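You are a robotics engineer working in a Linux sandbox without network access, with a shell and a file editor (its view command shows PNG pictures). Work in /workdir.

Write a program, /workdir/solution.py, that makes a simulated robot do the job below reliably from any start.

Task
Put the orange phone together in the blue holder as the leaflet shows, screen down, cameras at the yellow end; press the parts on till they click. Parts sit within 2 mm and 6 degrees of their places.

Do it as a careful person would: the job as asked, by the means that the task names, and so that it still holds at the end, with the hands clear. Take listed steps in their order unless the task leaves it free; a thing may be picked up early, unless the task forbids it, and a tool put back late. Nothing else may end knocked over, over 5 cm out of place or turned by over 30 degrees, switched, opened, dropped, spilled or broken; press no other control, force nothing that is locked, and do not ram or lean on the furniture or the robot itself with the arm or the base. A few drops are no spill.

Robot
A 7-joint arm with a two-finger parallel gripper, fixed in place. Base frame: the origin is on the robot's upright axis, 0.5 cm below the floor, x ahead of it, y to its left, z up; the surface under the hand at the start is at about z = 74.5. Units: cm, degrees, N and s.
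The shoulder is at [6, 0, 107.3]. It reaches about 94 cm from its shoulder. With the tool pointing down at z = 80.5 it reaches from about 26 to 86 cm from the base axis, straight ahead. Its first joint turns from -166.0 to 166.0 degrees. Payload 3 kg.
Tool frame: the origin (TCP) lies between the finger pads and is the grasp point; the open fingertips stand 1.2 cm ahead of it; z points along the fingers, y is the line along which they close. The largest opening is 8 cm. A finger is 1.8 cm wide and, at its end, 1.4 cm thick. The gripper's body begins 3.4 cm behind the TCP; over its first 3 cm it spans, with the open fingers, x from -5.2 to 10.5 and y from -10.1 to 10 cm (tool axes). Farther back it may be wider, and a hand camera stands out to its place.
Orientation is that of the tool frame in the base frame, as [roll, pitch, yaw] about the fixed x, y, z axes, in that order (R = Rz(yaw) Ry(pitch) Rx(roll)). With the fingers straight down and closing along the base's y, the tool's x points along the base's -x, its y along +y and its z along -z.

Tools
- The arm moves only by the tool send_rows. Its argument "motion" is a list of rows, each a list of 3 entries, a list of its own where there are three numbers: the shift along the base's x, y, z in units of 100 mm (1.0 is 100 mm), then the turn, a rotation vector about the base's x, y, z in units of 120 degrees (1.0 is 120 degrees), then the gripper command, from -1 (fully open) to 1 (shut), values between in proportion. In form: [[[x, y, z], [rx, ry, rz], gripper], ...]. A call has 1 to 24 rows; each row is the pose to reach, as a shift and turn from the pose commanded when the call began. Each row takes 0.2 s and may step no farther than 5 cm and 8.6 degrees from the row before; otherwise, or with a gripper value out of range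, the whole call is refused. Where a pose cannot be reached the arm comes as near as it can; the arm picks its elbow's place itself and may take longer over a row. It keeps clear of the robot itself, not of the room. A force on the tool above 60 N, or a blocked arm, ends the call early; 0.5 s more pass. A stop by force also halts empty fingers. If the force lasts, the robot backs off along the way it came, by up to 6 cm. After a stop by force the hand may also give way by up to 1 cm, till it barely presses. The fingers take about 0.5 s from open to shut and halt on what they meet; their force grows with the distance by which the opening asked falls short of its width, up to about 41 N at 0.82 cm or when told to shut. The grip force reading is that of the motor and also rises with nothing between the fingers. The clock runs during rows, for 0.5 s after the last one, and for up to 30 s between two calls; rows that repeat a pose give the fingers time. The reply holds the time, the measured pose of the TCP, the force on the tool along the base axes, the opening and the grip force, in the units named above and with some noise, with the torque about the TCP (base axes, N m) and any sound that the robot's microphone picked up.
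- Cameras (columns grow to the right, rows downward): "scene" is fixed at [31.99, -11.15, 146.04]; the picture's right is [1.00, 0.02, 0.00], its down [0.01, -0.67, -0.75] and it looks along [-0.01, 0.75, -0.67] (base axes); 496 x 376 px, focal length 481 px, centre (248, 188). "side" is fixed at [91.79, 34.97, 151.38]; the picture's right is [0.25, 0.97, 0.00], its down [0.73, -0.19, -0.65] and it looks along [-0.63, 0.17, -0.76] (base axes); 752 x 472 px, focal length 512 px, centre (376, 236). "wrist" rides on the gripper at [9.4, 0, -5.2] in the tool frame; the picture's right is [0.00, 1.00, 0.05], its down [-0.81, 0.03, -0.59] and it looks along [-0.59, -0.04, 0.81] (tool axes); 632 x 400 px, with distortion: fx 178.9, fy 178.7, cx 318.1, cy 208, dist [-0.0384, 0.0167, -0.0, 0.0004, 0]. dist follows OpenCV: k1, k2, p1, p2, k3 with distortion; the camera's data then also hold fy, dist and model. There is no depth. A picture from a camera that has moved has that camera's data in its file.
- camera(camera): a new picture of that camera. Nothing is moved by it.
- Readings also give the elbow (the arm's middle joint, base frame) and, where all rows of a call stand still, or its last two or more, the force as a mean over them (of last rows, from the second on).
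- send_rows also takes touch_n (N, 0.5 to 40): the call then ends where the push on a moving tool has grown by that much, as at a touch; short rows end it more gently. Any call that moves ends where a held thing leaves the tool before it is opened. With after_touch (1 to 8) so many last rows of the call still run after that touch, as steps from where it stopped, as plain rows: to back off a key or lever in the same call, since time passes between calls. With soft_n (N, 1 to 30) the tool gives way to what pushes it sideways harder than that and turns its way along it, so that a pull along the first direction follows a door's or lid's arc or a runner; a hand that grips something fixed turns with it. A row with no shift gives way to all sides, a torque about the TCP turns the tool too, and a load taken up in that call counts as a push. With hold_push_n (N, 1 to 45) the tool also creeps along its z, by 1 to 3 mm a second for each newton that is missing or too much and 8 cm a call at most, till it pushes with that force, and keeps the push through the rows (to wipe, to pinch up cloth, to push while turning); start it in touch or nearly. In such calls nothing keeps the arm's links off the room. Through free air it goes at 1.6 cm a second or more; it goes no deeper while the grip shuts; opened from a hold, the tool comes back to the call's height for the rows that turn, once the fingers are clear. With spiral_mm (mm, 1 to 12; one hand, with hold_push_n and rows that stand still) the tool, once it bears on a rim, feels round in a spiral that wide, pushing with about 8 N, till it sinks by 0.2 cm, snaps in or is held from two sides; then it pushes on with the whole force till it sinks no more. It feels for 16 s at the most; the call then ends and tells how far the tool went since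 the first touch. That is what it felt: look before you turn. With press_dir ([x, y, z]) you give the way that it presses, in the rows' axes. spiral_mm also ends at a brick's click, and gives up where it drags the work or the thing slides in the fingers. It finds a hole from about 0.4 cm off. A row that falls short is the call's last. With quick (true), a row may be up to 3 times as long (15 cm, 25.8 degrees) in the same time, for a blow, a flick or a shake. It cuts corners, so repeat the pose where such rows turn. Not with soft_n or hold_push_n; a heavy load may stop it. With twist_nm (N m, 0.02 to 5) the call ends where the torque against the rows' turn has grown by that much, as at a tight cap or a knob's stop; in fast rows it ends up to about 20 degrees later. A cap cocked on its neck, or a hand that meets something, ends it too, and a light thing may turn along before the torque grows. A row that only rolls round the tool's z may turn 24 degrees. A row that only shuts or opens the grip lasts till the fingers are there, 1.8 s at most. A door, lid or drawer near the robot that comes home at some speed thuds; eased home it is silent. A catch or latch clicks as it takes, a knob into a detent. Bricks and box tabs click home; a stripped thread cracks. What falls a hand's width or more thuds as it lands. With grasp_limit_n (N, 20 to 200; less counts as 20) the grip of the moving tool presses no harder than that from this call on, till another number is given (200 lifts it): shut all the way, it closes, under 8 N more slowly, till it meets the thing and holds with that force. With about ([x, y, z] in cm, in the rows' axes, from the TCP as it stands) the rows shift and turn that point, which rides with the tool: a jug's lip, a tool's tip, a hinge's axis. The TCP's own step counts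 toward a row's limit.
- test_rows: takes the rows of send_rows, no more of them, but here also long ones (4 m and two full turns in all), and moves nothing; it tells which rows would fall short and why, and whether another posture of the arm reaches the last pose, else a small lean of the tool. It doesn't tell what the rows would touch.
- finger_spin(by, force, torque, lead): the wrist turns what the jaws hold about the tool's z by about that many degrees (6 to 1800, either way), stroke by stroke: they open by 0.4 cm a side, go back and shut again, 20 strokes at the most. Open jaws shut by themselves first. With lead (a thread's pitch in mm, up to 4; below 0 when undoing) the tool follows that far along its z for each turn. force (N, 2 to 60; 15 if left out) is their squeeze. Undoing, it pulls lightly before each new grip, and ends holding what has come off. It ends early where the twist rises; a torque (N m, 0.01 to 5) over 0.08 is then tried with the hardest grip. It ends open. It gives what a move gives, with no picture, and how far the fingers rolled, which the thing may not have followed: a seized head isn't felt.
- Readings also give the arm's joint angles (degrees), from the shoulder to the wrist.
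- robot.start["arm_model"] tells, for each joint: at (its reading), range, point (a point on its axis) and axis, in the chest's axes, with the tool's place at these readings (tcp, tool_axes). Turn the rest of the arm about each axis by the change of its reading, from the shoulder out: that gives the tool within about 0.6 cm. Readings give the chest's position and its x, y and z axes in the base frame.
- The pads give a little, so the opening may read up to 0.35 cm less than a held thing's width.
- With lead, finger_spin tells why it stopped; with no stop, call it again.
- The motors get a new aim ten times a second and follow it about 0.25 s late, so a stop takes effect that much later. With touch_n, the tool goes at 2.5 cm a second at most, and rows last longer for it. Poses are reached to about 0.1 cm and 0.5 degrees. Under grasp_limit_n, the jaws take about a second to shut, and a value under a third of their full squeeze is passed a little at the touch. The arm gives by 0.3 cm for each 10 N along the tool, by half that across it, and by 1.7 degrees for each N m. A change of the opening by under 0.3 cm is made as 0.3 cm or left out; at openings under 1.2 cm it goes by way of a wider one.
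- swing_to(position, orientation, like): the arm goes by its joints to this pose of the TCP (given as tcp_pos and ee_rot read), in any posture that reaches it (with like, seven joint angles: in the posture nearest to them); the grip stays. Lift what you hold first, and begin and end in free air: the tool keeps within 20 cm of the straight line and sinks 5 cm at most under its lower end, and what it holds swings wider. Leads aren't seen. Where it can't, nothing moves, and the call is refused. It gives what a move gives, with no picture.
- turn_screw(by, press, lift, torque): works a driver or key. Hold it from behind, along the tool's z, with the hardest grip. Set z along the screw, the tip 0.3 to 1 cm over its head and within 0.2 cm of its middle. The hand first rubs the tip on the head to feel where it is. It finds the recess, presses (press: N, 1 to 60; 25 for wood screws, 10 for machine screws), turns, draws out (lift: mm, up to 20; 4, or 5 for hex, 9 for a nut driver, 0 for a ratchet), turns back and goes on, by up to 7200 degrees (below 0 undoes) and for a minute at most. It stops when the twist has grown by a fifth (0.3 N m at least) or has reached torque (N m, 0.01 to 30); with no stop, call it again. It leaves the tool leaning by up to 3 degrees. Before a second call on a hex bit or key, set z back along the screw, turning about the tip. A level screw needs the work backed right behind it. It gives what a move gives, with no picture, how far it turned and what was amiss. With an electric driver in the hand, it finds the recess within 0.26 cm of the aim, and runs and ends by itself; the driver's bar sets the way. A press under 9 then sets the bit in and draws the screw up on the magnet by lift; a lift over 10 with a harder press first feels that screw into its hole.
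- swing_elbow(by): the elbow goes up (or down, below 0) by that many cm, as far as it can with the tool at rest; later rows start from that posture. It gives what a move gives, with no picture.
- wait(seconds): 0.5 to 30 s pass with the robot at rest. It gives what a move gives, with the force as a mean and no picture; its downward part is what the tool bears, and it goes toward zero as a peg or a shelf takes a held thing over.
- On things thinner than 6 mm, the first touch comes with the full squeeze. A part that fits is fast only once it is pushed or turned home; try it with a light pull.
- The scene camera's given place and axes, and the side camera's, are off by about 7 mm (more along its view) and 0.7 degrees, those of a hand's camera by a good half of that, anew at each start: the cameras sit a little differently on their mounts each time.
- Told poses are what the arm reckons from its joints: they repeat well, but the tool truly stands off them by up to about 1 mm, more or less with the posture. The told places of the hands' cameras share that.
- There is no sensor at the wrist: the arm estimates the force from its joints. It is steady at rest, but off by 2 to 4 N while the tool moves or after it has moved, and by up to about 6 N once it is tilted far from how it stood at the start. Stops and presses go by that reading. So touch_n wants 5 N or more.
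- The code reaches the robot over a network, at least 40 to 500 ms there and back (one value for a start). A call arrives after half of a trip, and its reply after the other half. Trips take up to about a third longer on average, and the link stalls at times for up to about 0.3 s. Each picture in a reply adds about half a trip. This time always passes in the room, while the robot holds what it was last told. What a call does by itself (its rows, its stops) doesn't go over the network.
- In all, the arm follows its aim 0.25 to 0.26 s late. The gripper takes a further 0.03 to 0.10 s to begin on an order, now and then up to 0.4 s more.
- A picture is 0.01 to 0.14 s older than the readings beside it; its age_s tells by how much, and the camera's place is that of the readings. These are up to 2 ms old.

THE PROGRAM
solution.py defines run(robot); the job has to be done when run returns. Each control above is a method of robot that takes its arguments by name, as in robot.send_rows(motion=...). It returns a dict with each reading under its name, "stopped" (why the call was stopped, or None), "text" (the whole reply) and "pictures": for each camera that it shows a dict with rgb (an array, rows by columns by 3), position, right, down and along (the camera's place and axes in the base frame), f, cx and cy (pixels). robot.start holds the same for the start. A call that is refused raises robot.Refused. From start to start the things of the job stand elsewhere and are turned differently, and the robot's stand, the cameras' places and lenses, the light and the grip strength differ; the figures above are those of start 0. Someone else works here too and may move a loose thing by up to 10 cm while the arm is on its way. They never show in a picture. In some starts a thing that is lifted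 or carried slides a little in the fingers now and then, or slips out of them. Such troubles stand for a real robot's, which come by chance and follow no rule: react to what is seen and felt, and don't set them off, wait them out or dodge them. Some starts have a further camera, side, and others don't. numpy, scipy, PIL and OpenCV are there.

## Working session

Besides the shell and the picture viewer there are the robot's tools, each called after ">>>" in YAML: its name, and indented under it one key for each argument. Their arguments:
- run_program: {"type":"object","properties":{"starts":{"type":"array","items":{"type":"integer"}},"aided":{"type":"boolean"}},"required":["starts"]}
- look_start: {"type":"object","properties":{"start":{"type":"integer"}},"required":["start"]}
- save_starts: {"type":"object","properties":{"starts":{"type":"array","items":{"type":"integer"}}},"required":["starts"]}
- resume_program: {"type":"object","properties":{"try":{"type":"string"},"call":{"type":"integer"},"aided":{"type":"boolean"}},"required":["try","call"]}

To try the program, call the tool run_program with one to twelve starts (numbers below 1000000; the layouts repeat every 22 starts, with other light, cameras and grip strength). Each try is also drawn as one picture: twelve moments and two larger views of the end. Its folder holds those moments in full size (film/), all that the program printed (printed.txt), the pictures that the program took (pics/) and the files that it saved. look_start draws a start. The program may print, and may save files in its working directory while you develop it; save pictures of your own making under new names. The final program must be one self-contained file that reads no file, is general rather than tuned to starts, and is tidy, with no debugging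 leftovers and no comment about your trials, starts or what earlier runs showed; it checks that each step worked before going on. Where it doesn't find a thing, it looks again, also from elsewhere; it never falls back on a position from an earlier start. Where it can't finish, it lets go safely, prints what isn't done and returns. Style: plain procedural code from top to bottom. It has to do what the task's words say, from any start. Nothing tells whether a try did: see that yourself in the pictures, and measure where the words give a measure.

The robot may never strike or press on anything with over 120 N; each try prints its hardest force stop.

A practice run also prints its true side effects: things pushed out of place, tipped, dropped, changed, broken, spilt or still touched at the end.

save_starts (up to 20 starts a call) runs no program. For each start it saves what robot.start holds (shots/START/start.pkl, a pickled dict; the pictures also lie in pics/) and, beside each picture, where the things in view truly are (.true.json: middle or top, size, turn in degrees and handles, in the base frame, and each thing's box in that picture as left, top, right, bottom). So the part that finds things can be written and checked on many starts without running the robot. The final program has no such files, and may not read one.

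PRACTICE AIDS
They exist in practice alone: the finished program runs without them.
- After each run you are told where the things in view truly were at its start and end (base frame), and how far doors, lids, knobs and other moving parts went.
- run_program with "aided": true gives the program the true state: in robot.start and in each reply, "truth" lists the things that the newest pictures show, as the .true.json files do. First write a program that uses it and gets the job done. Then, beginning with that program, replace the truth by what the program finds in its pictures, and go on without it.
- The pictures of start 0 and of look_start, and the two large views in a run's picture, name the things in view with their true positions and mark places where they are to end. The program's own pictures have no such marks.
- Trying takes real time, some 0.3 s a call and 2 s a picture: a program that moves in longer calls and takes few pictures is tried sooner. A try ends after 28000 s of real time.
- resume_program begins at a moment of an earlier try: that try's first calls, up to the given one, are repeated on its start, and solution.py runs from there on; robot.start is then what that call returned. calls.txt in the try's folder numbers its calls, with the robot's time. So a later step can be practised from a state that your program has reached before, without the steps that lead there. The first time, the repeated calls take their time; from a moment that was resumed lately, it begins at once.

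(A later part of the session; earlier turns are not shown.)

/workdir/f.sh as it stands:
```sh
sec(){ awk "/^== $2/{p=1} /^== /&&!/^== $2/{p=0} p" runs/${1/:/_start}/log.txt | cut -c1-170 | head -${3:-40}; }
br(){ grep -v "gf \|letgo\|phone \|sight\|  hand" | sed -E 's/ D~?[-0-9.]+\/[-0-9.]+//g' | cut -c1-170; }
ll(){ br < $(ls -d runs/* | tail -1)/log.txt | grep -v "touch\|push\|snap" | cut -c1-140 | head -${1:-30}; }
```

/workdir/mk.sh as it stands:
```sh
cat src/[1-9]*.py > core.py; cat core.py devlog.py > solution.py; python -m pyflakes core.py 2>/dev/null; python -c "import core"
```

```bash
cd /workdir && cat src/4_vision.py
```

```text
# ---------------------------------------------------------------------------
# Finding and measuring things in pictures
# ---------------------------------------------------------------------------

def camera_pose(picture):
    pose = make_pose(picture["position"])
    axes = np.column_stack([picture[key] for key in ("right", "down", "along")])
    pose[:3, :3] = Rotation.from_matrix(axes).as_matrix()
    return pose


def make_view(picture, correction, zoom=1):
    """A picture ready to measure in; correction is the error of the camera's told pose."""
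    told = camera_pose(picture)
    image = cv2.resize(np.float32(picture["rgb"]), None, None, zoom, zoom, cv2.INTER_AREA)
    return SimpleNamespace(
        image=cv2.GaussianBlur(image, (0, 0), 0.6),
        clear=np.ones(image.shape[:2], np.float32),
        unknown=np.ones(image.shape[:2], np.float32),
        told=told, pose=told @ correction,
        focal=zoom * np.array([picture["f"], picture.get("fy", picture["f"])]),
        centre=zoom * np.add([picture["cx"], picture["cy"]], 0.5) - 0.5,
        distortion=np.array(picture.get("dist", np.zeros(5)), float))


def project(view, points, camera=None):
    """The pixels of base-frame points; far outside the picture for those that can't be seen."""
    camera = view.pose if camera is None else camera
    local = (points - camera[:3, 3]) @ camera[:3, :3]
    x, y = (np.clip(local[..., i] / np.maximum(local[..., 2], 1e-3), -3, 3) for i in (0, 1))
    k1, k2, p1, p2, k3 = view.distortion
    corner = 1.7 * np.sum((view.centre / view.focal) ** 2)      # the lens model ends there
    r2 = np.minimum(x * x + y * y, corner)
    gain = 1 + r2 * (k1 + r2 * (k2 + r2 * k3))
    u = x * gain + 2 * p1 * x * y + p2 * (r2 + 2 * x * x)
    v = y * gain + 2 * p2 * x * y + p1 * (r2 + 2 * y * y)
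    return np.stack([u, v], -1) * view.focal + view.centre


def rays(view, pixels):
    """The base-frame directions in which these pixels look."""
    flat = cv2.undistortPoints(((pixels - view.centre) / view.focal)[:, None], np.eye(3),
                               view.distortion)[:, 0]
    return unit(np.column_stack([flat, np.ones(len(flat))]) @ view.pose[:3, :3].T)


def sample(image, pixels, method=cv2.INTER_LINEAR):
    return cv2.remap(image, np.float32(pixels), None, method)


def hide_box(view, pose, low, high):
    """Mark the pixels that a box covers as not to be used; in pieces, as the lens bends edges."""
    size = np.subtract(high, low) / (6, 6, 1)
    for x, y in product(range(6), repeat=2):
        corners = low + size * list(product((x, x + 1), (y, y + 1), (0, 1)))
        pixels = np.int32(np.round(project(view, apply(pose, corners))))
        cv2.fillConvexPoly(view.clear, cv2.convexHull(pixels), 0)


def rule_out(view, points):
    """Mark the pixels round these points: what is there is known not to be an overturned part."""
    for point in points:
        radius = 0.45 * view.focal[0] / np.linalg.norm(point - view.pose[:3, 3])
        cv2.circle(view.unknown, np.int32(np.round(project(view, point))), round(radius), 0, -1)


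def outline(patch, spacing):
    """Points round a patch, and the outward normal at each."""
    points, normals = [], []
    half = np.array([patch.width, patch.length]) / 2 - patch.radius
    for side in range(4):
        out, along = direction(90 * side), direction(90 * side + 90)
        depth, span = half[side % 2], half[1 - side % 2]
        count = int(2 * span / spacing)
        for step in np.arange(count) - (count - 1) / 2:
            points.append(out * (depth + patch.radius) + along * step * spacing)
            normals.append(out)
        count = round(np.pi / 2 * patch.radius / spacing)
        for step in np.arange(count) + 0.5:
            normals.append(direction(90 * (side + step / count)))
            points.append(out * depth + along * span + patch.radius * normals[-1])
    return np.array(points) + (patch.x, patch.y, patch.z), np.array(normals)


def paint(patches, points):
    """The colour of a drawing at these points; zero where it has none."""
    colours = np.zeros(points.shape[:-1] + (3,), np.float32)
    for patch in patches:
        half = np.array([patch.width, patch.length]) / 2 - patch.radius
        beyond = np.maximum(np.abs(points[..., :2] - (patch.x, patch.y)) - half, 0)
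        colours[np.linalg.norm(beyond, axis=-1) <= patch.radius] = patch.colour
    return colours


def shades(rgb):
    """Log brightness and two hue channels, which change little with the light."""
    red, green, blue = np.moveaxis(np.log(np.maximum(rgb, 0) + 20), -1, 0)
    return np.stack([(red + green + blue) / 3, 1.4 * (red - green),
                     0.6 * (red + green) - 1.2 * blue], -1)


def edge_field(image):
    """For each pixel the direction of the edge there, as a doubled angle; short where faint."""
    dx, dy = (cv2.Sobel(image, cv2.CV_32F, *order) / 8 for order in ((1, 0), (0, 1)))
    xx, yy, xy = (dx * dx).sum(-1), (dy * dy).sum(-1), (dx * dy).sum(-1)
    return np.stack([xx - yy, 2 * xy]) / (xx + yy + 0.003)


def square_grid(radius, cell):
    steps = np.arange(-round(radius / cell), round(radius / cell) + 1) * cell
    x, y = np.meshgrid(steps, steps)
    return np.stack([x, y, 0 * x], -1)


@lru_cache(None)
def drawing_of(name, way):
    """The drawing of a thing that lies this way up. All faces but the top are plain."""
    if way == UPRIGHT:
        return DRAWINGS[name]
    (body, *rest), (turned, _), tops = DRAWINGS[name], lying(name, way), []
    blocks = [patch for patch in rest
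              if patch.wall and not paint([body], np.array([patch.x, patch.y])).any()]
    for patch in (body, *blocks, *(patch for patch in rest if patch in SHELL_HOLES)):
        x, y, z = apply(turned, (patch.x, patch.y, patch.z - patch.wall / 2))
        size = np.abs(turned[:3, :3]).round() @ (patch.width, patch.length, max(patch.wall, 0.06))
        tops.append(Patch(x, y, *size[:2], patch.radius * (way == UPSIDE_DOWN), z + size[2] / 2,
                          patch.colour))
    return tuple(tops)


def face_of(drawing):
    """The middle of the face on which most of a drawing's pattern lies."""
    return np.array([0, 0, next(patch.z for patch in drawing if patch.sharp)])


def radius_of(name):
    return np.hypot(DRAWINGS[name][0].width, DRAWINGS[name][0].length) / 2


def size_of(name):
    """The size of the box round a part."""
    return np.max([(2 * abs(patch.x) + patch.width, 2 * abs(patch.y) + patch.length, patch.z)
                   for patch in DRAWINGS[name]], 0)


def lying(name, turn, scale=1.0):
    """For a part that is turned over like this: its pose on the ground, and its size as it lies."""
    size = scale * size_of(name)
    turned = np.abs(apply(make_pose(turn=turn), size))
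    return make_pose((0, 0, turned[2] / 2), turn) @ make_pose((0, 0, -size[2] / 2)), turned


def ways_to_lie(name):
    """The ways up in which a part can rest and that can be told apart."""
    return [way for way in WAYS_UP[:4] if lying(name, way)[1][2] < 4
            and (way != UPSIDE_DOWN or len(DRAWINGS[name]) > 1)]


def period_of(name, way):
    """The turn after which a thing that lies this way up looks the same again."""
    if way not in FLAT_WAYS:
        return 180
    return PARTS[name].period if name in PARTS else 360


def way_up(pose):
    """Which of the ways to lie a part is nearest to."""
    return max(WAYS_UP, key=lambda turn: make_pose(turn=turn)[2, :3] @ pose[2, :3])


@lru_cache(None)
def templates(name, way):
    """The cell size at which a thing is searched for, and its looks at every turn."""
    radius = radius_of(name)
    cell = 0.07 if radius < 1.5 else 0.12 if radius < 4 else 0.22
    grid = square_grid(1.3 * radius + 2 * cell, cell)
    size = len(grid)
    fine = square_grid((3 * size - 1) / 2 * cell / 3, cell / 3)
    period = period_of(name, way)
    looks = []
    for yaw in np.arange(0, period, 10 if radius < 2.5 else 5):
        colours = paint(drawing_of(name, way), apply(level_pose((0, 0, 0), -yaw), fine))
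        inside = np.float32(colours.any(-1))
        colours[inside == 0] = GREY
        inside, colours = (cv2.resize(cv2.GaussianBlur(image, (0, 0), 1.5), (size, size),
                                      interpolation=cv2.INTER_AREA) for image in (inside, colours))
        body, reach = np.float32(inside > 0.7), np.float32(inside > 0.01)
        tones = shades(colours)
        edges = edge_field(tones) * reach
        tones[..., 0] -= tones[body > 0, 0].mean()
        tones = np.moveaxis(tones, -1, 0) * body
        layers = [*edges / np.linalg.norm(edges), *tones / np.linalg.norm(tones), reach, body]
        looks.append((wrap(yaw, period), np.float16(layers)))
    return cell, looks


def search(view, name, scale, plane, radius, way=UPRIGHT, turn=90):
    """The best match (score up to 1, pose) for a thing that lies in the x-y plane of a pose.

    It is within radius of that pose and, lengthwise, turned from it by no more than turn.
    """
    drawing, (cell, looks) = drawing_of(name, way), templates(name, way)
    margin = looks[0][1].shape[-1] // 2
    grid = square_grid(radius / scale + margin * cell, cell) * scale
    pixels = project(view, apply(plane, grid + scale * face_of(drawing)))
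    fine = sample(view.image, cv2.resize(pixels, None, fx=2, fy=2))
    tones = shades(cv2.resize(fine, pixels.shape[:2], interpolation=cv2.INTER_AREA))
    seen = cv2.erode(np.float32(sample(view.clear, pixels) > 0.99), None)
    allowed = sample(view.unknown, pixels[margin:-margin, margin:-margin]) if way != UPRIGHT else 1
    tone_weight = 0.5 if way == UPRIGHT or np.ptp(drawing[0].colour) else 0
    edges = edge_field(tones) * seen
    tones = np.moveaxis(tones - np.float32([tones[..., 0].mean(), 0, 0]), -1, 0)
    size = [fft.next_fast_len(len(grid), True)] * 2
    spectra = fft.rfft2(np.concatenate(
        [edges, tones, [(edges ** 2).sum(0), (tones ** 2).sum(0), seen]]), size)
    count = len(grid) - 2 * margin
    best = (0, plane)
    for yaw, look in looks:
        if abs(wrap(yaw, 180)) > turn:
            continue
        kernel = np.conj(fft.rfft2(np.float32(look), size))
        both = spectra[:7] * kernel
        sums = [both[:2].sum(0), both[2:5].sum(0), both[5], both[6],
                spectra[2] * kernel[6], spectra[7] * kernel[6]]
        edge, tone, edge_power, tone_power, brightness, visible = (
            fft.irfft2(np.array(sums), size)[:, :count, :count])
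        area = np.count_nonzero(look[6])
        edge /= np.sqrt(np.maximum(edge_power, 0) + 0.01 * area)
        tone /= np.sqrt(np.maximum(tone_power - brightness ** 2 / area, 0) + 0.002 * area)
        scores = (edge + tone_weight * (tone - edge)) * (visible > 0.85 * area) * allowed
        row, column = np.unravel_index(scores.argmax(), scores.shape)
        if scores[row, column] > best[0]:
            best = scores[row, column], plane @ level_pose(grid[row + margin, column + margin], yaw)
    return best


@lru_cache(None)
def edge_model(patches):
    """Points on a drawing's sharp edges: place, normal, wall height and colour step inward."""
    found = []
    for index, patch in enumerate(patches):
        if not patch.sharp:
            continue
        points, normals = outline(patch, np.clip((patch.width + patch.length) / 30, 0.08, 0.2))
        inner, outer = points - 0.02 * normals, points + 0.02 * normals
        beside = paint(patches, outer)
        steps = unit(shades(np.float32(patch.colour)) - shades(beside))
        steps[~beside.any(-1)] = 0
        keep = ~paint(patches[index + 1:], inner).any(-1) & (beside != patch.colour).any(-1)
        found.append([a[keep] for a in (points, normals, np.full(len(keep), patch.wall), steps)])
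    return [np.concatenate(column) for column in zip(*found)]


def find_edges(view, drawing, scale, pose, reach):
    """Where a thing's edges lie in a view, within reach pixels of where the pose puts them."""
    points, normals, walls, steps = edge_model(drawing)
    outward = normals @ pose[:3, :3].T
    facing = ((view.pose[:3, 3] - apply(pose, points * scale)) * outward).sum(1) > 0
    points = points - np.outer(walls * facing, (0, 0, 1))
    places = apply(pose, points * scale)
    pixels = project(view, places)
    along = unit(project(view, places + 0.01 * np.cross(pose[:3, 2], outward)) - pixels)
    across = along[:, ::-1] * (-1, 1)
    offsets = np.arange(-reach - 0.75, reach + 0.8, 0.25)
    lines = pixels[:, None] + offsets[:, None] * across[:, None]
    profile = sum(sample(view.image, lines + k * along[:, None], cv2.INTER_CUBIC)
                  for k in (-1, 0, 1)) / 3
    strength = np.linalg.norm(profile[:, :-4] - profile[:, 4:], axis=-1)
    tones = shades(profile)
    agreement = (unit(tones[:, :-4] - tones[:, 4:]) * steps[:, None]).sum(-1)
    agreement[~steps.any(-1)] = 1
    before, here, after = strength[:, :-2], strength[:, 1:-1], strength[:, 2:]
    merit = here * (here > before) * (here >= after) * (agreement[:, 1:-1] > 0.2)
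    peak = np.arange(len(points)), merit.argmax(1)
    bend = np.minimum(before[peak] - 2 * here[peak] + after[peak], -1e-6)
    shift = offsets[peak[1] + 3] + 0.125 * (before[peak] - after[peak]) / bend
    visible = sample(view.clear, lines).min(1) > 0.99
    good = visible & (merit[peak] > 3)
    return SimpleNamespace(
        view=view, points=points[good], across=across[good], visible=visible.sum(),
        pixels=(pixels + shift[:, None] * across)[good],
        weight=np.minimum(merit[peak][good] / 15, 1))


def edge_errors(edges, scale, pose, camera=None):
    expected = project(edges.view, apply(pose, edges.points * scale), camera)
    return ((expected - edges.pixels) * edges.across).sum(1)


def agreeing_share(found, scale, pose):
    agree = sum((np.abs(edge_errors(edges, scale, pose)) < 0.7).sum() for edges in found)
    return agree / max(sum(edges.visible for edges in found), 20)


def soften(errors, limit):
    """Errors whose squares grow only slowly beyond the limit, so that strays count little."""
    return np.sign(errors) * limit * np.sqrt(np.log1p((errors / limit) ** 2))


def fit(views, drawing, scale, guess, freedom, reaches=(4, 2.5, 1.5, 1.5)):
    """Fit a drawing to the views. Gives the share of its edges that agree, and its pose.

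    freedom tells how far the pose may be from the guess: x, y, z and the turns about them.
    """
    def pose_at(change):
        return guess @ make_pose(*np.split(change * freedom, 2))

    def errors(change):
        pose = pose_at(change)
        return np.concatenate([soften(edge_errors(edges, scale, pose), reach / 4) * edges.weight
                               for edges in found] + [change])

    change = np.zeros(6)
    for reach in reaches:
        found = [find_edges(view, drawing, scale, pose_at(change), reach) for view in views]
        change = least_squares(errors, change, max_nfev=15).x
    return agreeing_share(found, scale, pose_at(change)), pose_at(change)


def fit_camera(views, name, scale, guess):
    """Fit the camera's correction and the kit's scale to views of a level thing of known height.

    Gives the share of edges that agree, the scale, the thing's pose and the correction.
    """
    def solution(change):
        shift, turn, (x, y, yaw), (growth,) = np.split(change, (3, 6, 9))
        return (scale + 0.05 * growth, guess @ level_pose((x, y, 0), 5 * yaw),
                make_pose(shift, 0.4 * turn))

    def errors(change):
        size, pose, correction = solution(change)
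        return np.concatenate([
            soften(edge_errors(edges, size, pose, edges.view.told @ correction), reach / 4)
            * edges.weight for edges in found] + [change])

    drawing, found = DRAWINGS[name], []
    for view in views:
        matches = [search(view, name, scale, raised(guess, height), 3, turn=15)
                   for height in np.arange(-2.5, 2.6, 0.5)]
        share, pose = max((fit([view], drawing, scale, pose, (0.5, 0.5, 0.5, 0.3, 0.3, 4))
                           for _, pose in matches), key=first)
        if share > 0.55:
            found.append(find_edges(view, drawing, scale, pose, 2))
    change = np.zeros(10)
    for reach in (40, 4, 2.5, 1.5, 1.5):
        change = least_squares(errors, change, max_nfev=20).x
        size, pose, correction = solution(change)
        for view in views:
            view.pose = view.told @ correction
        found = [find_edges(view, drawing, size, pose, min(reach, 4)) for view in views]
    return agreeing_share(found, size, pose), size, pose, correction


def meeting_depth(base, ray, other):
    """How far along a ray it passes nearest to another one that starts base away from it."""
    across = np.cross(ray, other)
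    return (np.cross(base, other) * across).sum(-1) / ((across ** 2).sum(-1) + 1e-9)


def stereo_points(view, other):
    """The base-frame places of the spots that can be recognised in both views."""
    spots, marks = zip(*(cv2.SIFT_create(contrastThreshold=0.02).detectAndCompute(
        np.uint8(v.image.mean(-1).clip(0, 255)), np.uint8(v.clear)) for v in (view, other)))
    if min(map(len, spots)) < 2:
        return np.zeros((0, 3))
    pairs = np.array([(a.queryIdx, a.trainIdx) for a, b in cv2.BFMatcher().knnMatch(*marks, k=2)
                      if a.distance < 0.7 * b.distance], int).reshape(-1, 2)
    if not len(pairs):
        return np.zeros((0, 3))
    a, b = (rays(v, cv2.KeyPoint_convert(found))[index]
            for v, found, index in zip((view, other), spots, pairs.T))
    base = other.pose[:3, 3] - view.pose[:3, 3]
    depth = meeting_depth(base, a, b)
    meet = (np.abs(unit(np.cross(a, b)) @ base) < 0.25) & (depth > 12) & (depth < 70)
    return (view.pose[:3, 3] + depth[:, None] * a)[meet]


@lru_cache(None)
def face_model(name):
    """A grid of points on a part's top, which of them belong to it, and its shades there."""
    grid = square_grid(1.3 * radius_of(name), radius_of(name) / 40)
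    grid[..., 2] = paint([patch._replace(colour=patch.z) for patch in DRAWINGS[name]], grid)[..., 0]
    colours = paint(DRAWINGS[name], grid)
    return grid, cv2.erode(np.float32(colours.any(-1)), None), shades(colours)


def likeness(view, name, scale, pose):
    """How well the pattern on a part's top agrees with a view, from -1 to 1."""
    grid, inside, drawn = face_model(name)
    pixels = project(view, apply(pose, grid * scale))
    weight = inside * sample(view.clear, pixels)

    def blurred(tones, blur):
        return (cv2.GaussianBlur(tones * weight[..., None], (0, 0), blur)
                / (cv2.GaussianBlur(weight, (0, 0), blur)[..., None] + 1e-6))

    def details(tones):
        return unit(((blurred(tones, 1) - blurred(tones, 6)) * weight[..., None]).ravel())

    return details(drawn) @ details(shades(sample(view.image, pixels)))


def faintest_side(views, patch, scale, pose):
    """The contrast across the one of a patch's four sides that shows least."""
    points, normals = outline(patch, 0.05)
    sides = np.array([normals @ direction(yaw) > 0.7 for yaw in range(0, 360, 90)])
    places = apply(pose, scale * np.array([points - 0.1 * normals, points + 0.1 * normals]))
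    steps = [np.subtract(*shades(sample(view.image, project(view, places)))) for view in views]
    return (np.linalg.norm(sides @ steps, axis=-1).max(0) / sides.sum(1)).min()


def search_both(views, name, way, scale, plane, radius, turn=90):
    """Search two views. Gives the mean score, and each match moved to where the two rays meet."""
    face, eyes = scale * face_of(drawing_of(name, way)), [view.pose[:3, 3] for view in views]
    scores, poses = zip(*(search(view, name, scale, plane, radius, way, turn) for view in views))
    ray, other = (unit(apply(pose, face) - eye) for pose, eye in zip(poses, eyes))
    meeting = eyes[0] + meeting_depth(eyes[1] - eyes[0], ray, other) * ray
    if (abs(unit(np.cross(ray, other)) @ (eyes[1] - eyes[0])) < 0.3 + 0.1 * radius_of(name)
            and abs(meeting[2] - apply(plane, face)[2]) < 3):
        poses = [make_pose(meeting - apply(pose, face)) @ pose for pose in poses]
    return np.mean(scores), poses[::1 if scores[0] > scores[1] else -1]


def faces(plane, views):
    """Whether all views see the upper side of a plane."""
    return all(unit(relative(plane, view.pose)[:3, 3])[2] > 0.2 for view in views)


def find_tilt(views, name, way, scale, pose):
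    """Tilt a match this way and that for as long as it gets better; at first, look widely."""
    for steps in ((36, 85), (25,), (16,), (12,), (8,), (4,)):
        scope = (2 + radius_of(name), 90) if steps[0] > 20 else (0.4 + radius_of(name) / 10, 10)
        tilted = [pose @ make_pose(turn=step * direction(yaw))
                  for step in steps for yaw in range(0, 360, 60 if step < 60 else 30)]
        _, (pose, _) = max((search_both(views, name, way, scale, plane, *scope)
                            for plane in (pose, *tilted) if plane is pose or faces(plane, views)),
                           key=first)
    return pose


def locate(views, name, way, scale, centre, tilted):
    """The best match in two views for a part that lies this way up, level or tilted, near a point.

    Gives its merit, which also counts the pattern on the top, a confidence up to 1, and the pose
    of the plane on which it rests.
    """
    if tilted:
        guesses = [find_tilt(views, name, way, scale, level_pose(centre))] * 2
    else:
        _, guesses = search_both(views, name, way, scale, level_pose(centre), 2.5)
    matches = [search(view, name, scale, guess, 0.8, way) for view, guess in zip(views, guesses)]
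    changes = [np.eye(4)]
    if way not in FLAT_WAYS or PARTS[name].period == 360:
        changes += [level_pose((0, 0, 0), 180)]
    if DRAWINGS[name][0].length > 4 * DRAWINGS[name][0].width:
        changes += [level_pose((0, along, 0)) for along in (-0.4, 0.4)]
    tilt, results = 10 if tilted else 1, []
    for (score, guess), change in product(matches, changes):
        share, pose = fit(views, drawing_of(name, way), scale, guess @ change,
                          (0.3, 0.3, 0.3, tilt, tilt, 6))
        part = pose @ lying(name, way, scale)[0]
        pattern = sum(likeness(view, name, scale, part) - 0.2 for view in views
                      if relative(part, view.pose)[2, 3] > 1) / 2
        if len(DRAWINGS[name]) == 1:
            pattern = 0.15 * (way == UPRIGHT)
        results.append(((score + share) / 2 + pattern, (score + share) / 2, pose))
    return max(results, key=first)
```

```bash
cd /workdir && . ./f.sh; grep -c DROP runs/075_*/log.txt; sec 075:3016 "flex" 400 | br | grep -n "" | awk 'NR<12 || /\(6[789]\.[0-9]+ 3[0-3]\./' | head -30; cat t61.py sl.py
```

```text
runs/075_start3015/log.txt:18
runs/075_start3016/log.txt:6
runs/075_start3017/log.txt:17
runs/075_start3018/log.txt:1
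runs/075_start3019/log.txt:2
runs/075_start3020/log.txt:17
runs/075_start3021/log.txt:20
runs/075_start3022/log.txt:20
runs/075_start3023/log.txt:19
1:== flex strip call 571 t 1090.4 q3 25.5
2:  loc 75  U1.14/0.90 y0.26/0.17 (56.26 44.35 75.91) 79.5 tilt 0   T[56.2, 44.4] 79/0 z[76.0, 76.8]
3:  take 588 off -0.5 -0.1 -0.3 open 1.23/1.17 lean 0 wrist -50
4:  ** 595 flex strip: DROP 12/23
5:  loc 77  U1.27/0.96 y0.21/0.20 (63.80 41.08 74.80) -107.3 tilt 0   T[63.8, 41.1] 73/0 z[74.9, 75.7]
6:  loc 78  U1.18/0.92 y0.12/0.10 (63.80 41.07 74.85) 72.9 tilt 0   T[63.8, 41.1] 73/0 z[74.9, 75.7]
7:  take 618 off -0.1 -0.3 -0.2 open 1.23/1.17 lean 0 wrist -50
8:  ** 625 flex strip: DROP 13/14
9:  loc 80  U0.20/0.31 y-0.00/-0.03 U~0.43/0.53 (70.05 32.14 75.09) -72.5 tilt 25   T[68.8, 31.9] 102/0 z[75.1, 75.9]
10:  loc 81  U0.51/0.56 y0.30/0.32 U~0.35/0.40 (68.91 31.72 74.91) -75.1 tilt 0   T[68.8, 31.9] 102/0 z[75.1, 75.9]
11:  loc 82  U0.46/0.52 y0.12/0.08 U~0.54/0.53 (68.73 31.80 74.89) -77.4 tilt 10   T[68.8, 31.9] 102/0 z[75.1, 75.9]
12:  loc 84  U0.33/0.33 y-0.11/-0.07 U~0.52/0.57 (68.77 31.93 74.69) -76.8 tilt 20   T[68.8, 31.9] 102/0 z[75.1, 75.9]
13:  loc 85  U0.52/0.56 y0.33/0.28 U~0.23/0.30 (68.96 31.75 74.85) -75.6 tilt 0   T[68.8, 31.9] 102/0 z[75.1, 75.9]
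14:  loc 86  U0.26/0.37 y0.26/0.28 U~0.51/0.52 (68.77 31.81 74.92) -77.7 tilt 16   T[68.8, 31.9] 102/0 z[75.1, 75.9]
31:  SHOVE 775 (68.96 31.75 74.85) -75.6 -> (68.96 31.75 74.85) -75.6  1/-1:27.9 1/0:-1.2 1/1:-1.2 -2/1:27.0
32:  loc 126  U0.45/0.56 y0.14/0.07 U~0.15/0.30 (69.88 32.05 74.52) -78.1 tilt 0   T[68.8, 31.9] 102/0 z[75.1, 75.9]
34:  loc 129  U0.28/0.33 y0.10/0.12 U~0.47/0.52 (68.76 31.95 74.79) -75.5 tilt 21   T[68.8, 31.9] 102/0 z[75.1, 75.9]
35:  loc 130  U0.19/0.30 y0.39/0.32 U~0.16/0.28 (68.19 31.86 74.88) -76.8 tilt 90   T[68.8, 31.9] 102/0 z[75.1, 75.9]
46:  SHOVE 889 (69.88 32.05 74.52) -78.1 -> (69.88 32.05 74.52) -78.1  -1/0:19.5 4/-2:-1.8 3/-0:-1.8 -3/-1:18.1
47:  loc 164  U0.29/0.38 y0.28/0.23 U~0.22/0.37 (69.91 31.51 74.60) -73.2 tilt 0   T[68.8, 31.9] 102/0 z[75.1, 75.9]
48:  loc 166  U0.32/0.32 y-0.13/-0.11 U~0.53/0.58 (68.75 31.90 74.74) -76.4 tilt 19   T[68.8, 31.9] 102/0 z[75.1, 75.9]
49:  loc 167  U0.22/0.33 y0.38/0.29 U~0.20/0.30 (68.81 31.20 75.53) 107.7 tilt 90   T[68.8, 31.9] 102/0 z[75.1, 75.9]
61:  loc 201  U0.29/0.38 y0.41/0.37 U~0.32/0.38 (68.86 31.37 75.39) 104.1 tilt 90   T[68.8, 31.9] 102/0 z[75.1, 75.9]
62:  loc 203  U0.33/0.31 y0.26/0.23 U~0.52/0.57 (68.75 31.93 74.68) -76.9 tilt 19   T[68.8, 31.9] 102/0 z[75.1, 75.9]
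63:  loc 204  U0.18/0.31 y0.24/0.22 U~0.29/0.35 (68.57 31.99 76.74) -86.0 tilt 146   T[68.8, 31.9] 102/0 z[75.1, 75.9]
from sl import *
T=[]
for a in sys.argv[1:]:
    r,i=a.rsplit(':',1);L=loadlog(r);l=L[int(i)]
    for v in views(l)[:2]:
        im=np.clip(v.image,0,255).astype(np.uint8);im=cv2.resize(im,(632,400));cv2.putText(im,r+' '+l['name'],(5,15),0,.5,(255,0,0));T.append(im)
cv2.imwrite('v/a.png',np.vstack([np.hstack(T[i:i+2]) for i in range(0,len(T),2)])[...,::-1])
import sys,glob,re
from ld import *
def unpk(v):
    if v.image.ndim<3:
        v.image=cv2.imdecode(v.image,1).astype(np.float32);v.clear=np.unpackbits(v.clear,count=v.image[...,0].size).reshape(v.image.shape[:2]).astype(np.float32)
    v.unknown=np.ones_like(v.clear)
    return v
def loadlog(d):
    d=d if d.startswith('runs') else glob.glob('runs/'+d.replace(':','_start')+('' if ':' in d else '*'))[0]
    L=pickle.load(open(d+'/log.pkl','rb'))
    return L
def views(l): return [unpk(v) for v in l['views']]
def crop(v,P,n,s,size=400,draw=True,R=None,drawing=None,DP=None):
    r=R or max(radius_of(n)*1.15,1.8)
    c=project(v,apply(P,face_of(DRAWINGS[n])));d=(P[:3,3]-v.pose[:3,3])@v.pose[:3,2];h=r/d*v.focal[0]*1.15;k=size/2/h
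    M=np.array([[k,0,size/2-k*c[0]],[0,k,size/2-k*c[1]]])
    im=cv2.warpAffine(np.uint8(255*(bgr(v)/255.)**.75),M,(size,size),flags=cv2.INTER_CUBIC)
    if draw:
        pts,nr,walls,_=edge_model(drawing or DRAWINGS[n]);Q=P if DP is None else DP
        f=((v.pose[:3,3]-apply(Q,pts*s))*(nr@Q[:3,:3].T)).sum(1)>0;pts=pts-np.outer(walls*f,(0,0,1))
        for p in project(v,apply(Q,pts*s))@M[:,:2].T+M[:,2]: cv2.circle(im,(int(p[0]*16),int(p[1]*16)),8,(255,0,255),-1,cv2.LINE_AA,4)
    return im
if __name__=='__main__':
    ims=[];lab=[];items=[]
    for a in sys.argv[1:]:
        if re.match(r'0\d\d(:\d+)?$',a): L=loadlog(a);continue
        I=[int(x) for x in a.split(',')] if a[0].isdigit() else [i for i,l in enumerate(L) if re.search(a,l['tag'])]
        items+=[(i,L[i],k,v) for i in I for k,v in enumerate(views(L[i]))]
    n=len(items);cols=2 if n<=4 else 3 if n<=6 else 4 if n<=12 else 6 if n<=24 else 8
    for i,l,k,v in items:
        P=l['poses'][k] if 'poses' in l else l['pose'];ph=l['tag'][0]=='p'
        ims.append(crop(v,P,l['name'],l['scale'],1260//cols,R=3.5 if ph else None,drawing=phone_drawing(l['mounted']) if ph else None,DP=l['phone'] if ph else None));lab.append(f"{i} {l['tag']}")
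    mont(ims,cols,'v/a.png',1,lab)
```

```bash
cd /workdir && . ./f.sh; sec 075:3019 "charge" 14 | br; sec 075:3022 "large" 30 | br | head -20;  sec 075:3021 "back shell" 20 | br | head -12; sec 075:3018 "screen" 30 | br
```

```text
== charge board call 212 t 472.2 q3 18.6
  loc 45  U1.04/0.86 x0.25/0.26 U~1.04/0.86 (48.24 -13.69 74.58) -80.9 tilt 0   T[48.2, -13.7] -82/0 z[74.6, 75.2]
  take 228 off -0.1 0.0 -0.2 open 5.12/5.24 lean 0 wrist 27
  ** 234 charge board: DROP 4/23
  loc 47  U0.20/0.32 x0.26/0.15 U~0.93/0.75 (49.85 -12.32 74.18) -77.1 tilt 25   T[49.9, -12.2] -77/24 z[73.7, 75.3]
  loc 48  U0.34/0.44 x0.08/0.04 U~0.23/0.33 (49.65 -12.36 74.29) 104.0 tilt 180   T[49.9, -12.2] -77/24 z[73.7, 75.3]
  loc 50  U0.19/0.33 x0.42/0.41 U~0.14/0.29 (61.74 -2.58 74.22) -10.9 tilt 90   T[49.9, -12.2] -77/24 z[73.7, 75.3]
  loc 52  U0.27/0.37 x0.22/0.16 U~0.26/0.35 (60.02 0.46 73.76) 80.0 tilt 0   T[49.9, -12.2] -77/24 z[73.7, 75.3]
== large camera call 870 t 1557.3 q3 47.4
  loc 102  U1.26/0.94 x0.21/0.19 y0.22/0.19 (55.75 38.91 76.30) 30.9 tilt 0   T[55.7, 39.0] -59/0 z[76.4, 76.9]
  take 889 off 0.1 0.0 0.4 open 1.15/1.22 lean 0 wrist -7
  ** 896 large camera: DROP 41/42
  loc 104  U0.23/0.31 x0.41/0.45 y0.36/0.34 U~0.51/0.44 (41.00 61.36 78.68) 42.1 tilt 180 miss 5.1 -17.6 13.5 -0.7  T[47.2, 68.0] -40/0 z[74.7, 75.
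  loc 105  U0.07/0.16 x0.29/0.26 y0.38/0.26 U~0.15/0.27 (39.30 59.44 78.61) 43.3 tilt 180   T[47.2, 68.0] -40/0 z[74.7, 75.3]
  loc 106  U0.12/0.19 x0.49/0.46 y0.55/0.52 U~0.40/0.35 (39.93 59.13 78.62) 43.6 tilt 90   T[47.2, 68.0] -40/0 z[74.7, 75.3]
  loc 108  U0.81/0.65 x0.48/0.45 y0.37/0.34 U~0.81/0.66 (47.17 67.83 74.63) -40.7 tilt 0   T[47.2, 68.0] -40/0 z[74.7, 75.3]
  loc 109  U0.77/0.61 x0.45/0.43 y0.44/0.42 U~0.77/0.61 (47.19 67.86 74.63) -41.1 tilt 0   T[47.2, 68.0] -40/0 z[74.7, 75.3]
  SWING 926 (30.87 43.39 102.27) -119.9 [160.4, 22.0, -103.7, 130.7, 25.6, 57.5, -18.8] [59.2, -4.9, 1.0, 131.8, 0.3, 53.1, -0.4]
  SHOVE 935 (47.19 67.86 74.63) -41.1 -> (48.56 66.40 74.63) -41.1  1/-1:234.3 -1/-0:21.6 2/-0:-17.2 1/-0:-27.9 1/-1:-24.6 1/-1:-25.3 -2/-2:-27.6 1/-0:-26.2 2/0:-24.6 -1/
  loc 111  U0.80/0.62 x0.42/0.39 y0.44/0.42 U~0.78/0.60 (47.91 67.29 74.63) -41.2 tilt 0   T[47.9, 67.3] -41/0 z[74.7, 75.3]
  SHOVE 952 (47.91 67.29 74.63) -41.2 -> (46.54 68.75 74.63) -41.2  0/-1:21.4 1/-0:-16.7 2/-0:-28.0 -0/1:-24.4 0/-1:-26.9 2/-1:-26.6 -1/0:21.4
  loc 113  U0.76/0.58 x0.52/0.50 y0.52/0.50 U~0.76/0.59 (46.97 68.30 74.63) 42.9 tilt 0   T[47.0, 68.4] -47/0 z[74.7, 75.3]
  loc 114  U0.82/0.65 x0.56/0.53 y0.61/0.58 U~0.82/0.66 (46.98 68.30 74.63) 42.4 tilt 0   T[47.0, 68.4] -47/0 z[74.7, 75.3]
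  SHOVE 973 (46.98 68.30 74.63) 42.4 -> (45.62 69.76 74.63) 42.4  1/-2:21.8 -0/-1:-16.8 2/-1:-28.0 1/-0:-24.3 1/-0:-26.6 3/-1:-25.3 1/-1:20.7
  loc 116  U0.68/0.51 x0.35/0.33 y0.34/0.31 U~0.65/0.49 (46.68 68.79 74.63) 41.5 tilt 0   T[46.7, 68.8] -47/0 z[74.7, 75.3]
  loc 117  U0.72/0.57 x0.55/0.52 y0.55/0.52 U~0.70/0.55 (46.58 68.69 74.63) 42.3 tilt 0   T[46.7, 68.8] -47/0 z[74.7, 75.3]
  loc 118  U0.74/0.59 x0.34/0.31 y0.33/0.31 U~0.72/0.58 (46.64 68.79 74.63) 41.5 tilt 0   T[46.7, 68.8] -47/0 z[74.7, 75.3]
  loc 120  U0.74/0.57 x0.33/0.30 y0.39/0.36 U~0.73/0.57 (46.64 68.83 74.63) 42.1 tilt 0   T[46.7, 68.8] -47/0 z[74.7, 75.3]
== back shell call 1568 t 2487.7 q3 40.5
  loc 177  U0.82/0.71 U~0.77/0.70 (3.96 70.72 76.17) -33.5 tilt 4   T[4.0, 70.7] -33/0 z[76.0, 77.3]
  take 1584 off -0.1 -0.0 -0.0 open 6.33/6.41 lean 4 wrist -35
  ** 1592 back shell: DROP 38/38
  loc 179  U0.18/0.27 U~0.81/0.71 (34.54 62.50 76.39) -41.8 tilt 34   T[34.3, 62.8] -42/35 z[74.6, 79.5]
  loc 180  U0.28/0.37 U~0.16/0.25 (34.86 63.05 75.78) -42.2 tilt 180   T[34.3, 62.8] -42/35 z[74.6, 79.5]
  loc 182  U0.26/0.27 U~0.88/0.72 (34.54 62.48 76.41) -41.8 tilt 34   T[34.3, 62.8] -42/35 z[74.6, 79.5]
  loc 183  U0.29/0.38 U~0.06/0.19 (37.06 60.43 76.39) 140.0 tilt 0 miss -1.5 2.6 -8.8 -178.8  T[34.3, 62.8] -42/35 z[74.6, 79.5]
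  loc 185  U0.25/0.36 U~0.16/0.29 (36.29 59.40 77.43) 138.9 tilt 0 miss -0.5 -10.2 1.6 -179.9  T[34.3, 62.8] -42/35 z[74.6, 79.5]
== screen frame call 140 t 356.7 q3 33.8
  loc 38  U1.56/1.02 U~1.56/1.02 (58.49 -2.41 75.55) 82.0 tilt 0   T[58.6, -2.4] 82/0 z[75.6, 76.3]
  take 153 off -0.3 -0.0 -3.2 open 5.55/5.65 lean 0 wrist 175
  ** 161 screen frame: DROP 14/18
  loc 39  U0.15/0.16 U~1.52/1.00 (66.54 5.29 74.52) -90.9 tilt 8   T[66.5, 5.3] -91/8 z[74.0, 75.6]
  loc 40  U1.46/0.94 U~1.53/1.01 (66.55 5.29 74.47) -90.9 tilt 8   T[66.5, 5.3] -91/8 z[74.0, 75.6]
  SHOVE 178 (66.55 5.29 74.47) -90.9 -> (59.55 5.38 74.47) -90.9  -1/-0:23.3 0/0:-10.0 2/-2:-24.7 -3/-1:-22.2 -1/1:-22.2 -2/2:-22.6 -1/-0:23.9
  loc 41  U1.48/0.96 U~1.55/1.03 (61.23 5.42 74.49) -90.1 tilt 8   T[61.2, 5.4] -90/8 z[74.0, 75.6]
  loc 42  U1.50/0.97 U~1.57/1.04 (61.27 5.41 74.47) -90.2 tilt 8   T[61.2, 5.4] -90/8 z[74.0, 75.6]
  take 199 off -0.2 -0.3 12.1 open 6.00/5.65 lean 1 wrist 174
  ** 203 screen frame: the fingers met something beside it
  loc 43  U1.45/0.93 U~1.50/0.97 (61.28 5.43 74.46) -90.2 tilt 8   T[61.2, 5.4] -90/8 z[74.0, 75.6]
  take 225 off -0.0 0.1 12.4 open 6.00/5.65 lean 3 wrist 174
  ** 229 screen frame: the fingers met something beside it
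  SWING 232 (55.23 8.93 102.32) -169.7 [113.7, 18.6, -106.1, 131.1, 21.4, 55.9, -15.9] [10.8, -4.9, -0.5, 131.9, 0.1, 52.9, -0.1]
  loc 44  U1.41/0.89 U~1.51/0.98 (61.24 5.41 74.48) -90.2 tilt 8   T[61.2, 5.4] -90/8 z[74.0, 75.6]
  take 253 off -0.7 -0.0 16.3 open 6.00/5.65 lean 11 wrist 175
  ** 257 screen frame: the fingers met something beside it
  loc 45  U1.43/0.90 U~1.46/0.93 (61.28 5.41 74.36) -90.2 tilt 6   T[61.2, 5.4] -90/8 z[74.0, 75.6]
  SHOVE 268 (61.28 5.41 74.36) -90.2 -> (59.28 5.43 74.36) -90.2  0/-1:23.1 -0/-0:-11.3 5/-0:-24.7 -0/0:-22.7 -2/1:-22.7 -2/-2:23.5
  loc 46  U1.33/0.82 U~1.43/0.90 (61.20 5.41 74.50) -90.2 tilt 8   T[61.2, 5.4] -90/8 z[74.0, 75.6]
  loc 47  U1.38/0.85 U~1.46/0.93 (61.23 5.41 74.48) -90.2 tilt 8   T[61.2, 5.4] -90/8 z[74.0, 75.6]
```

```bash
cd /workdir && sh mk.sh && python t61.py 075:3019:47 075:3019:48 075:3021:179 075:3021:180
```

```text
(no output)
```

View /workdir/v/a.png

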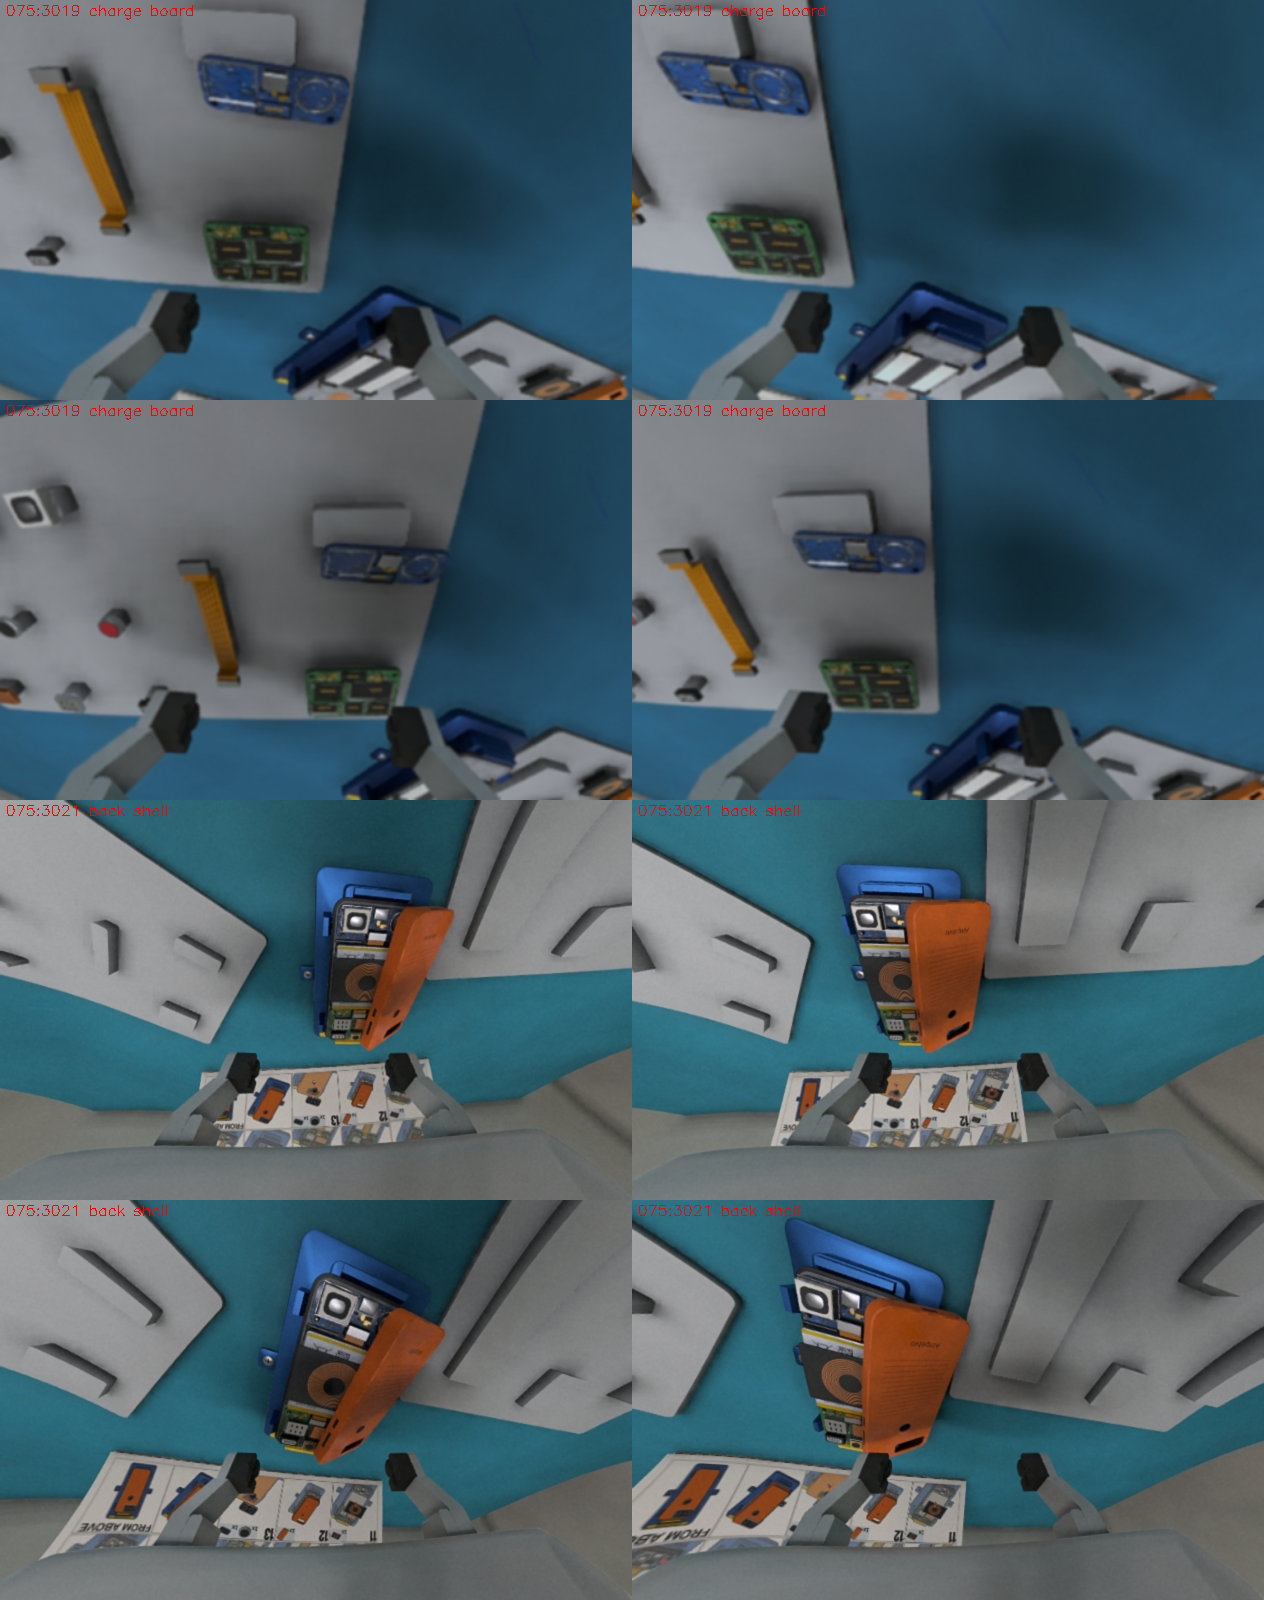

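```bash
cd /workdir && python t61.py 075:3016:85 075:3018:42 075:3022:111 075:3022:120
```

```text
(no output)
```

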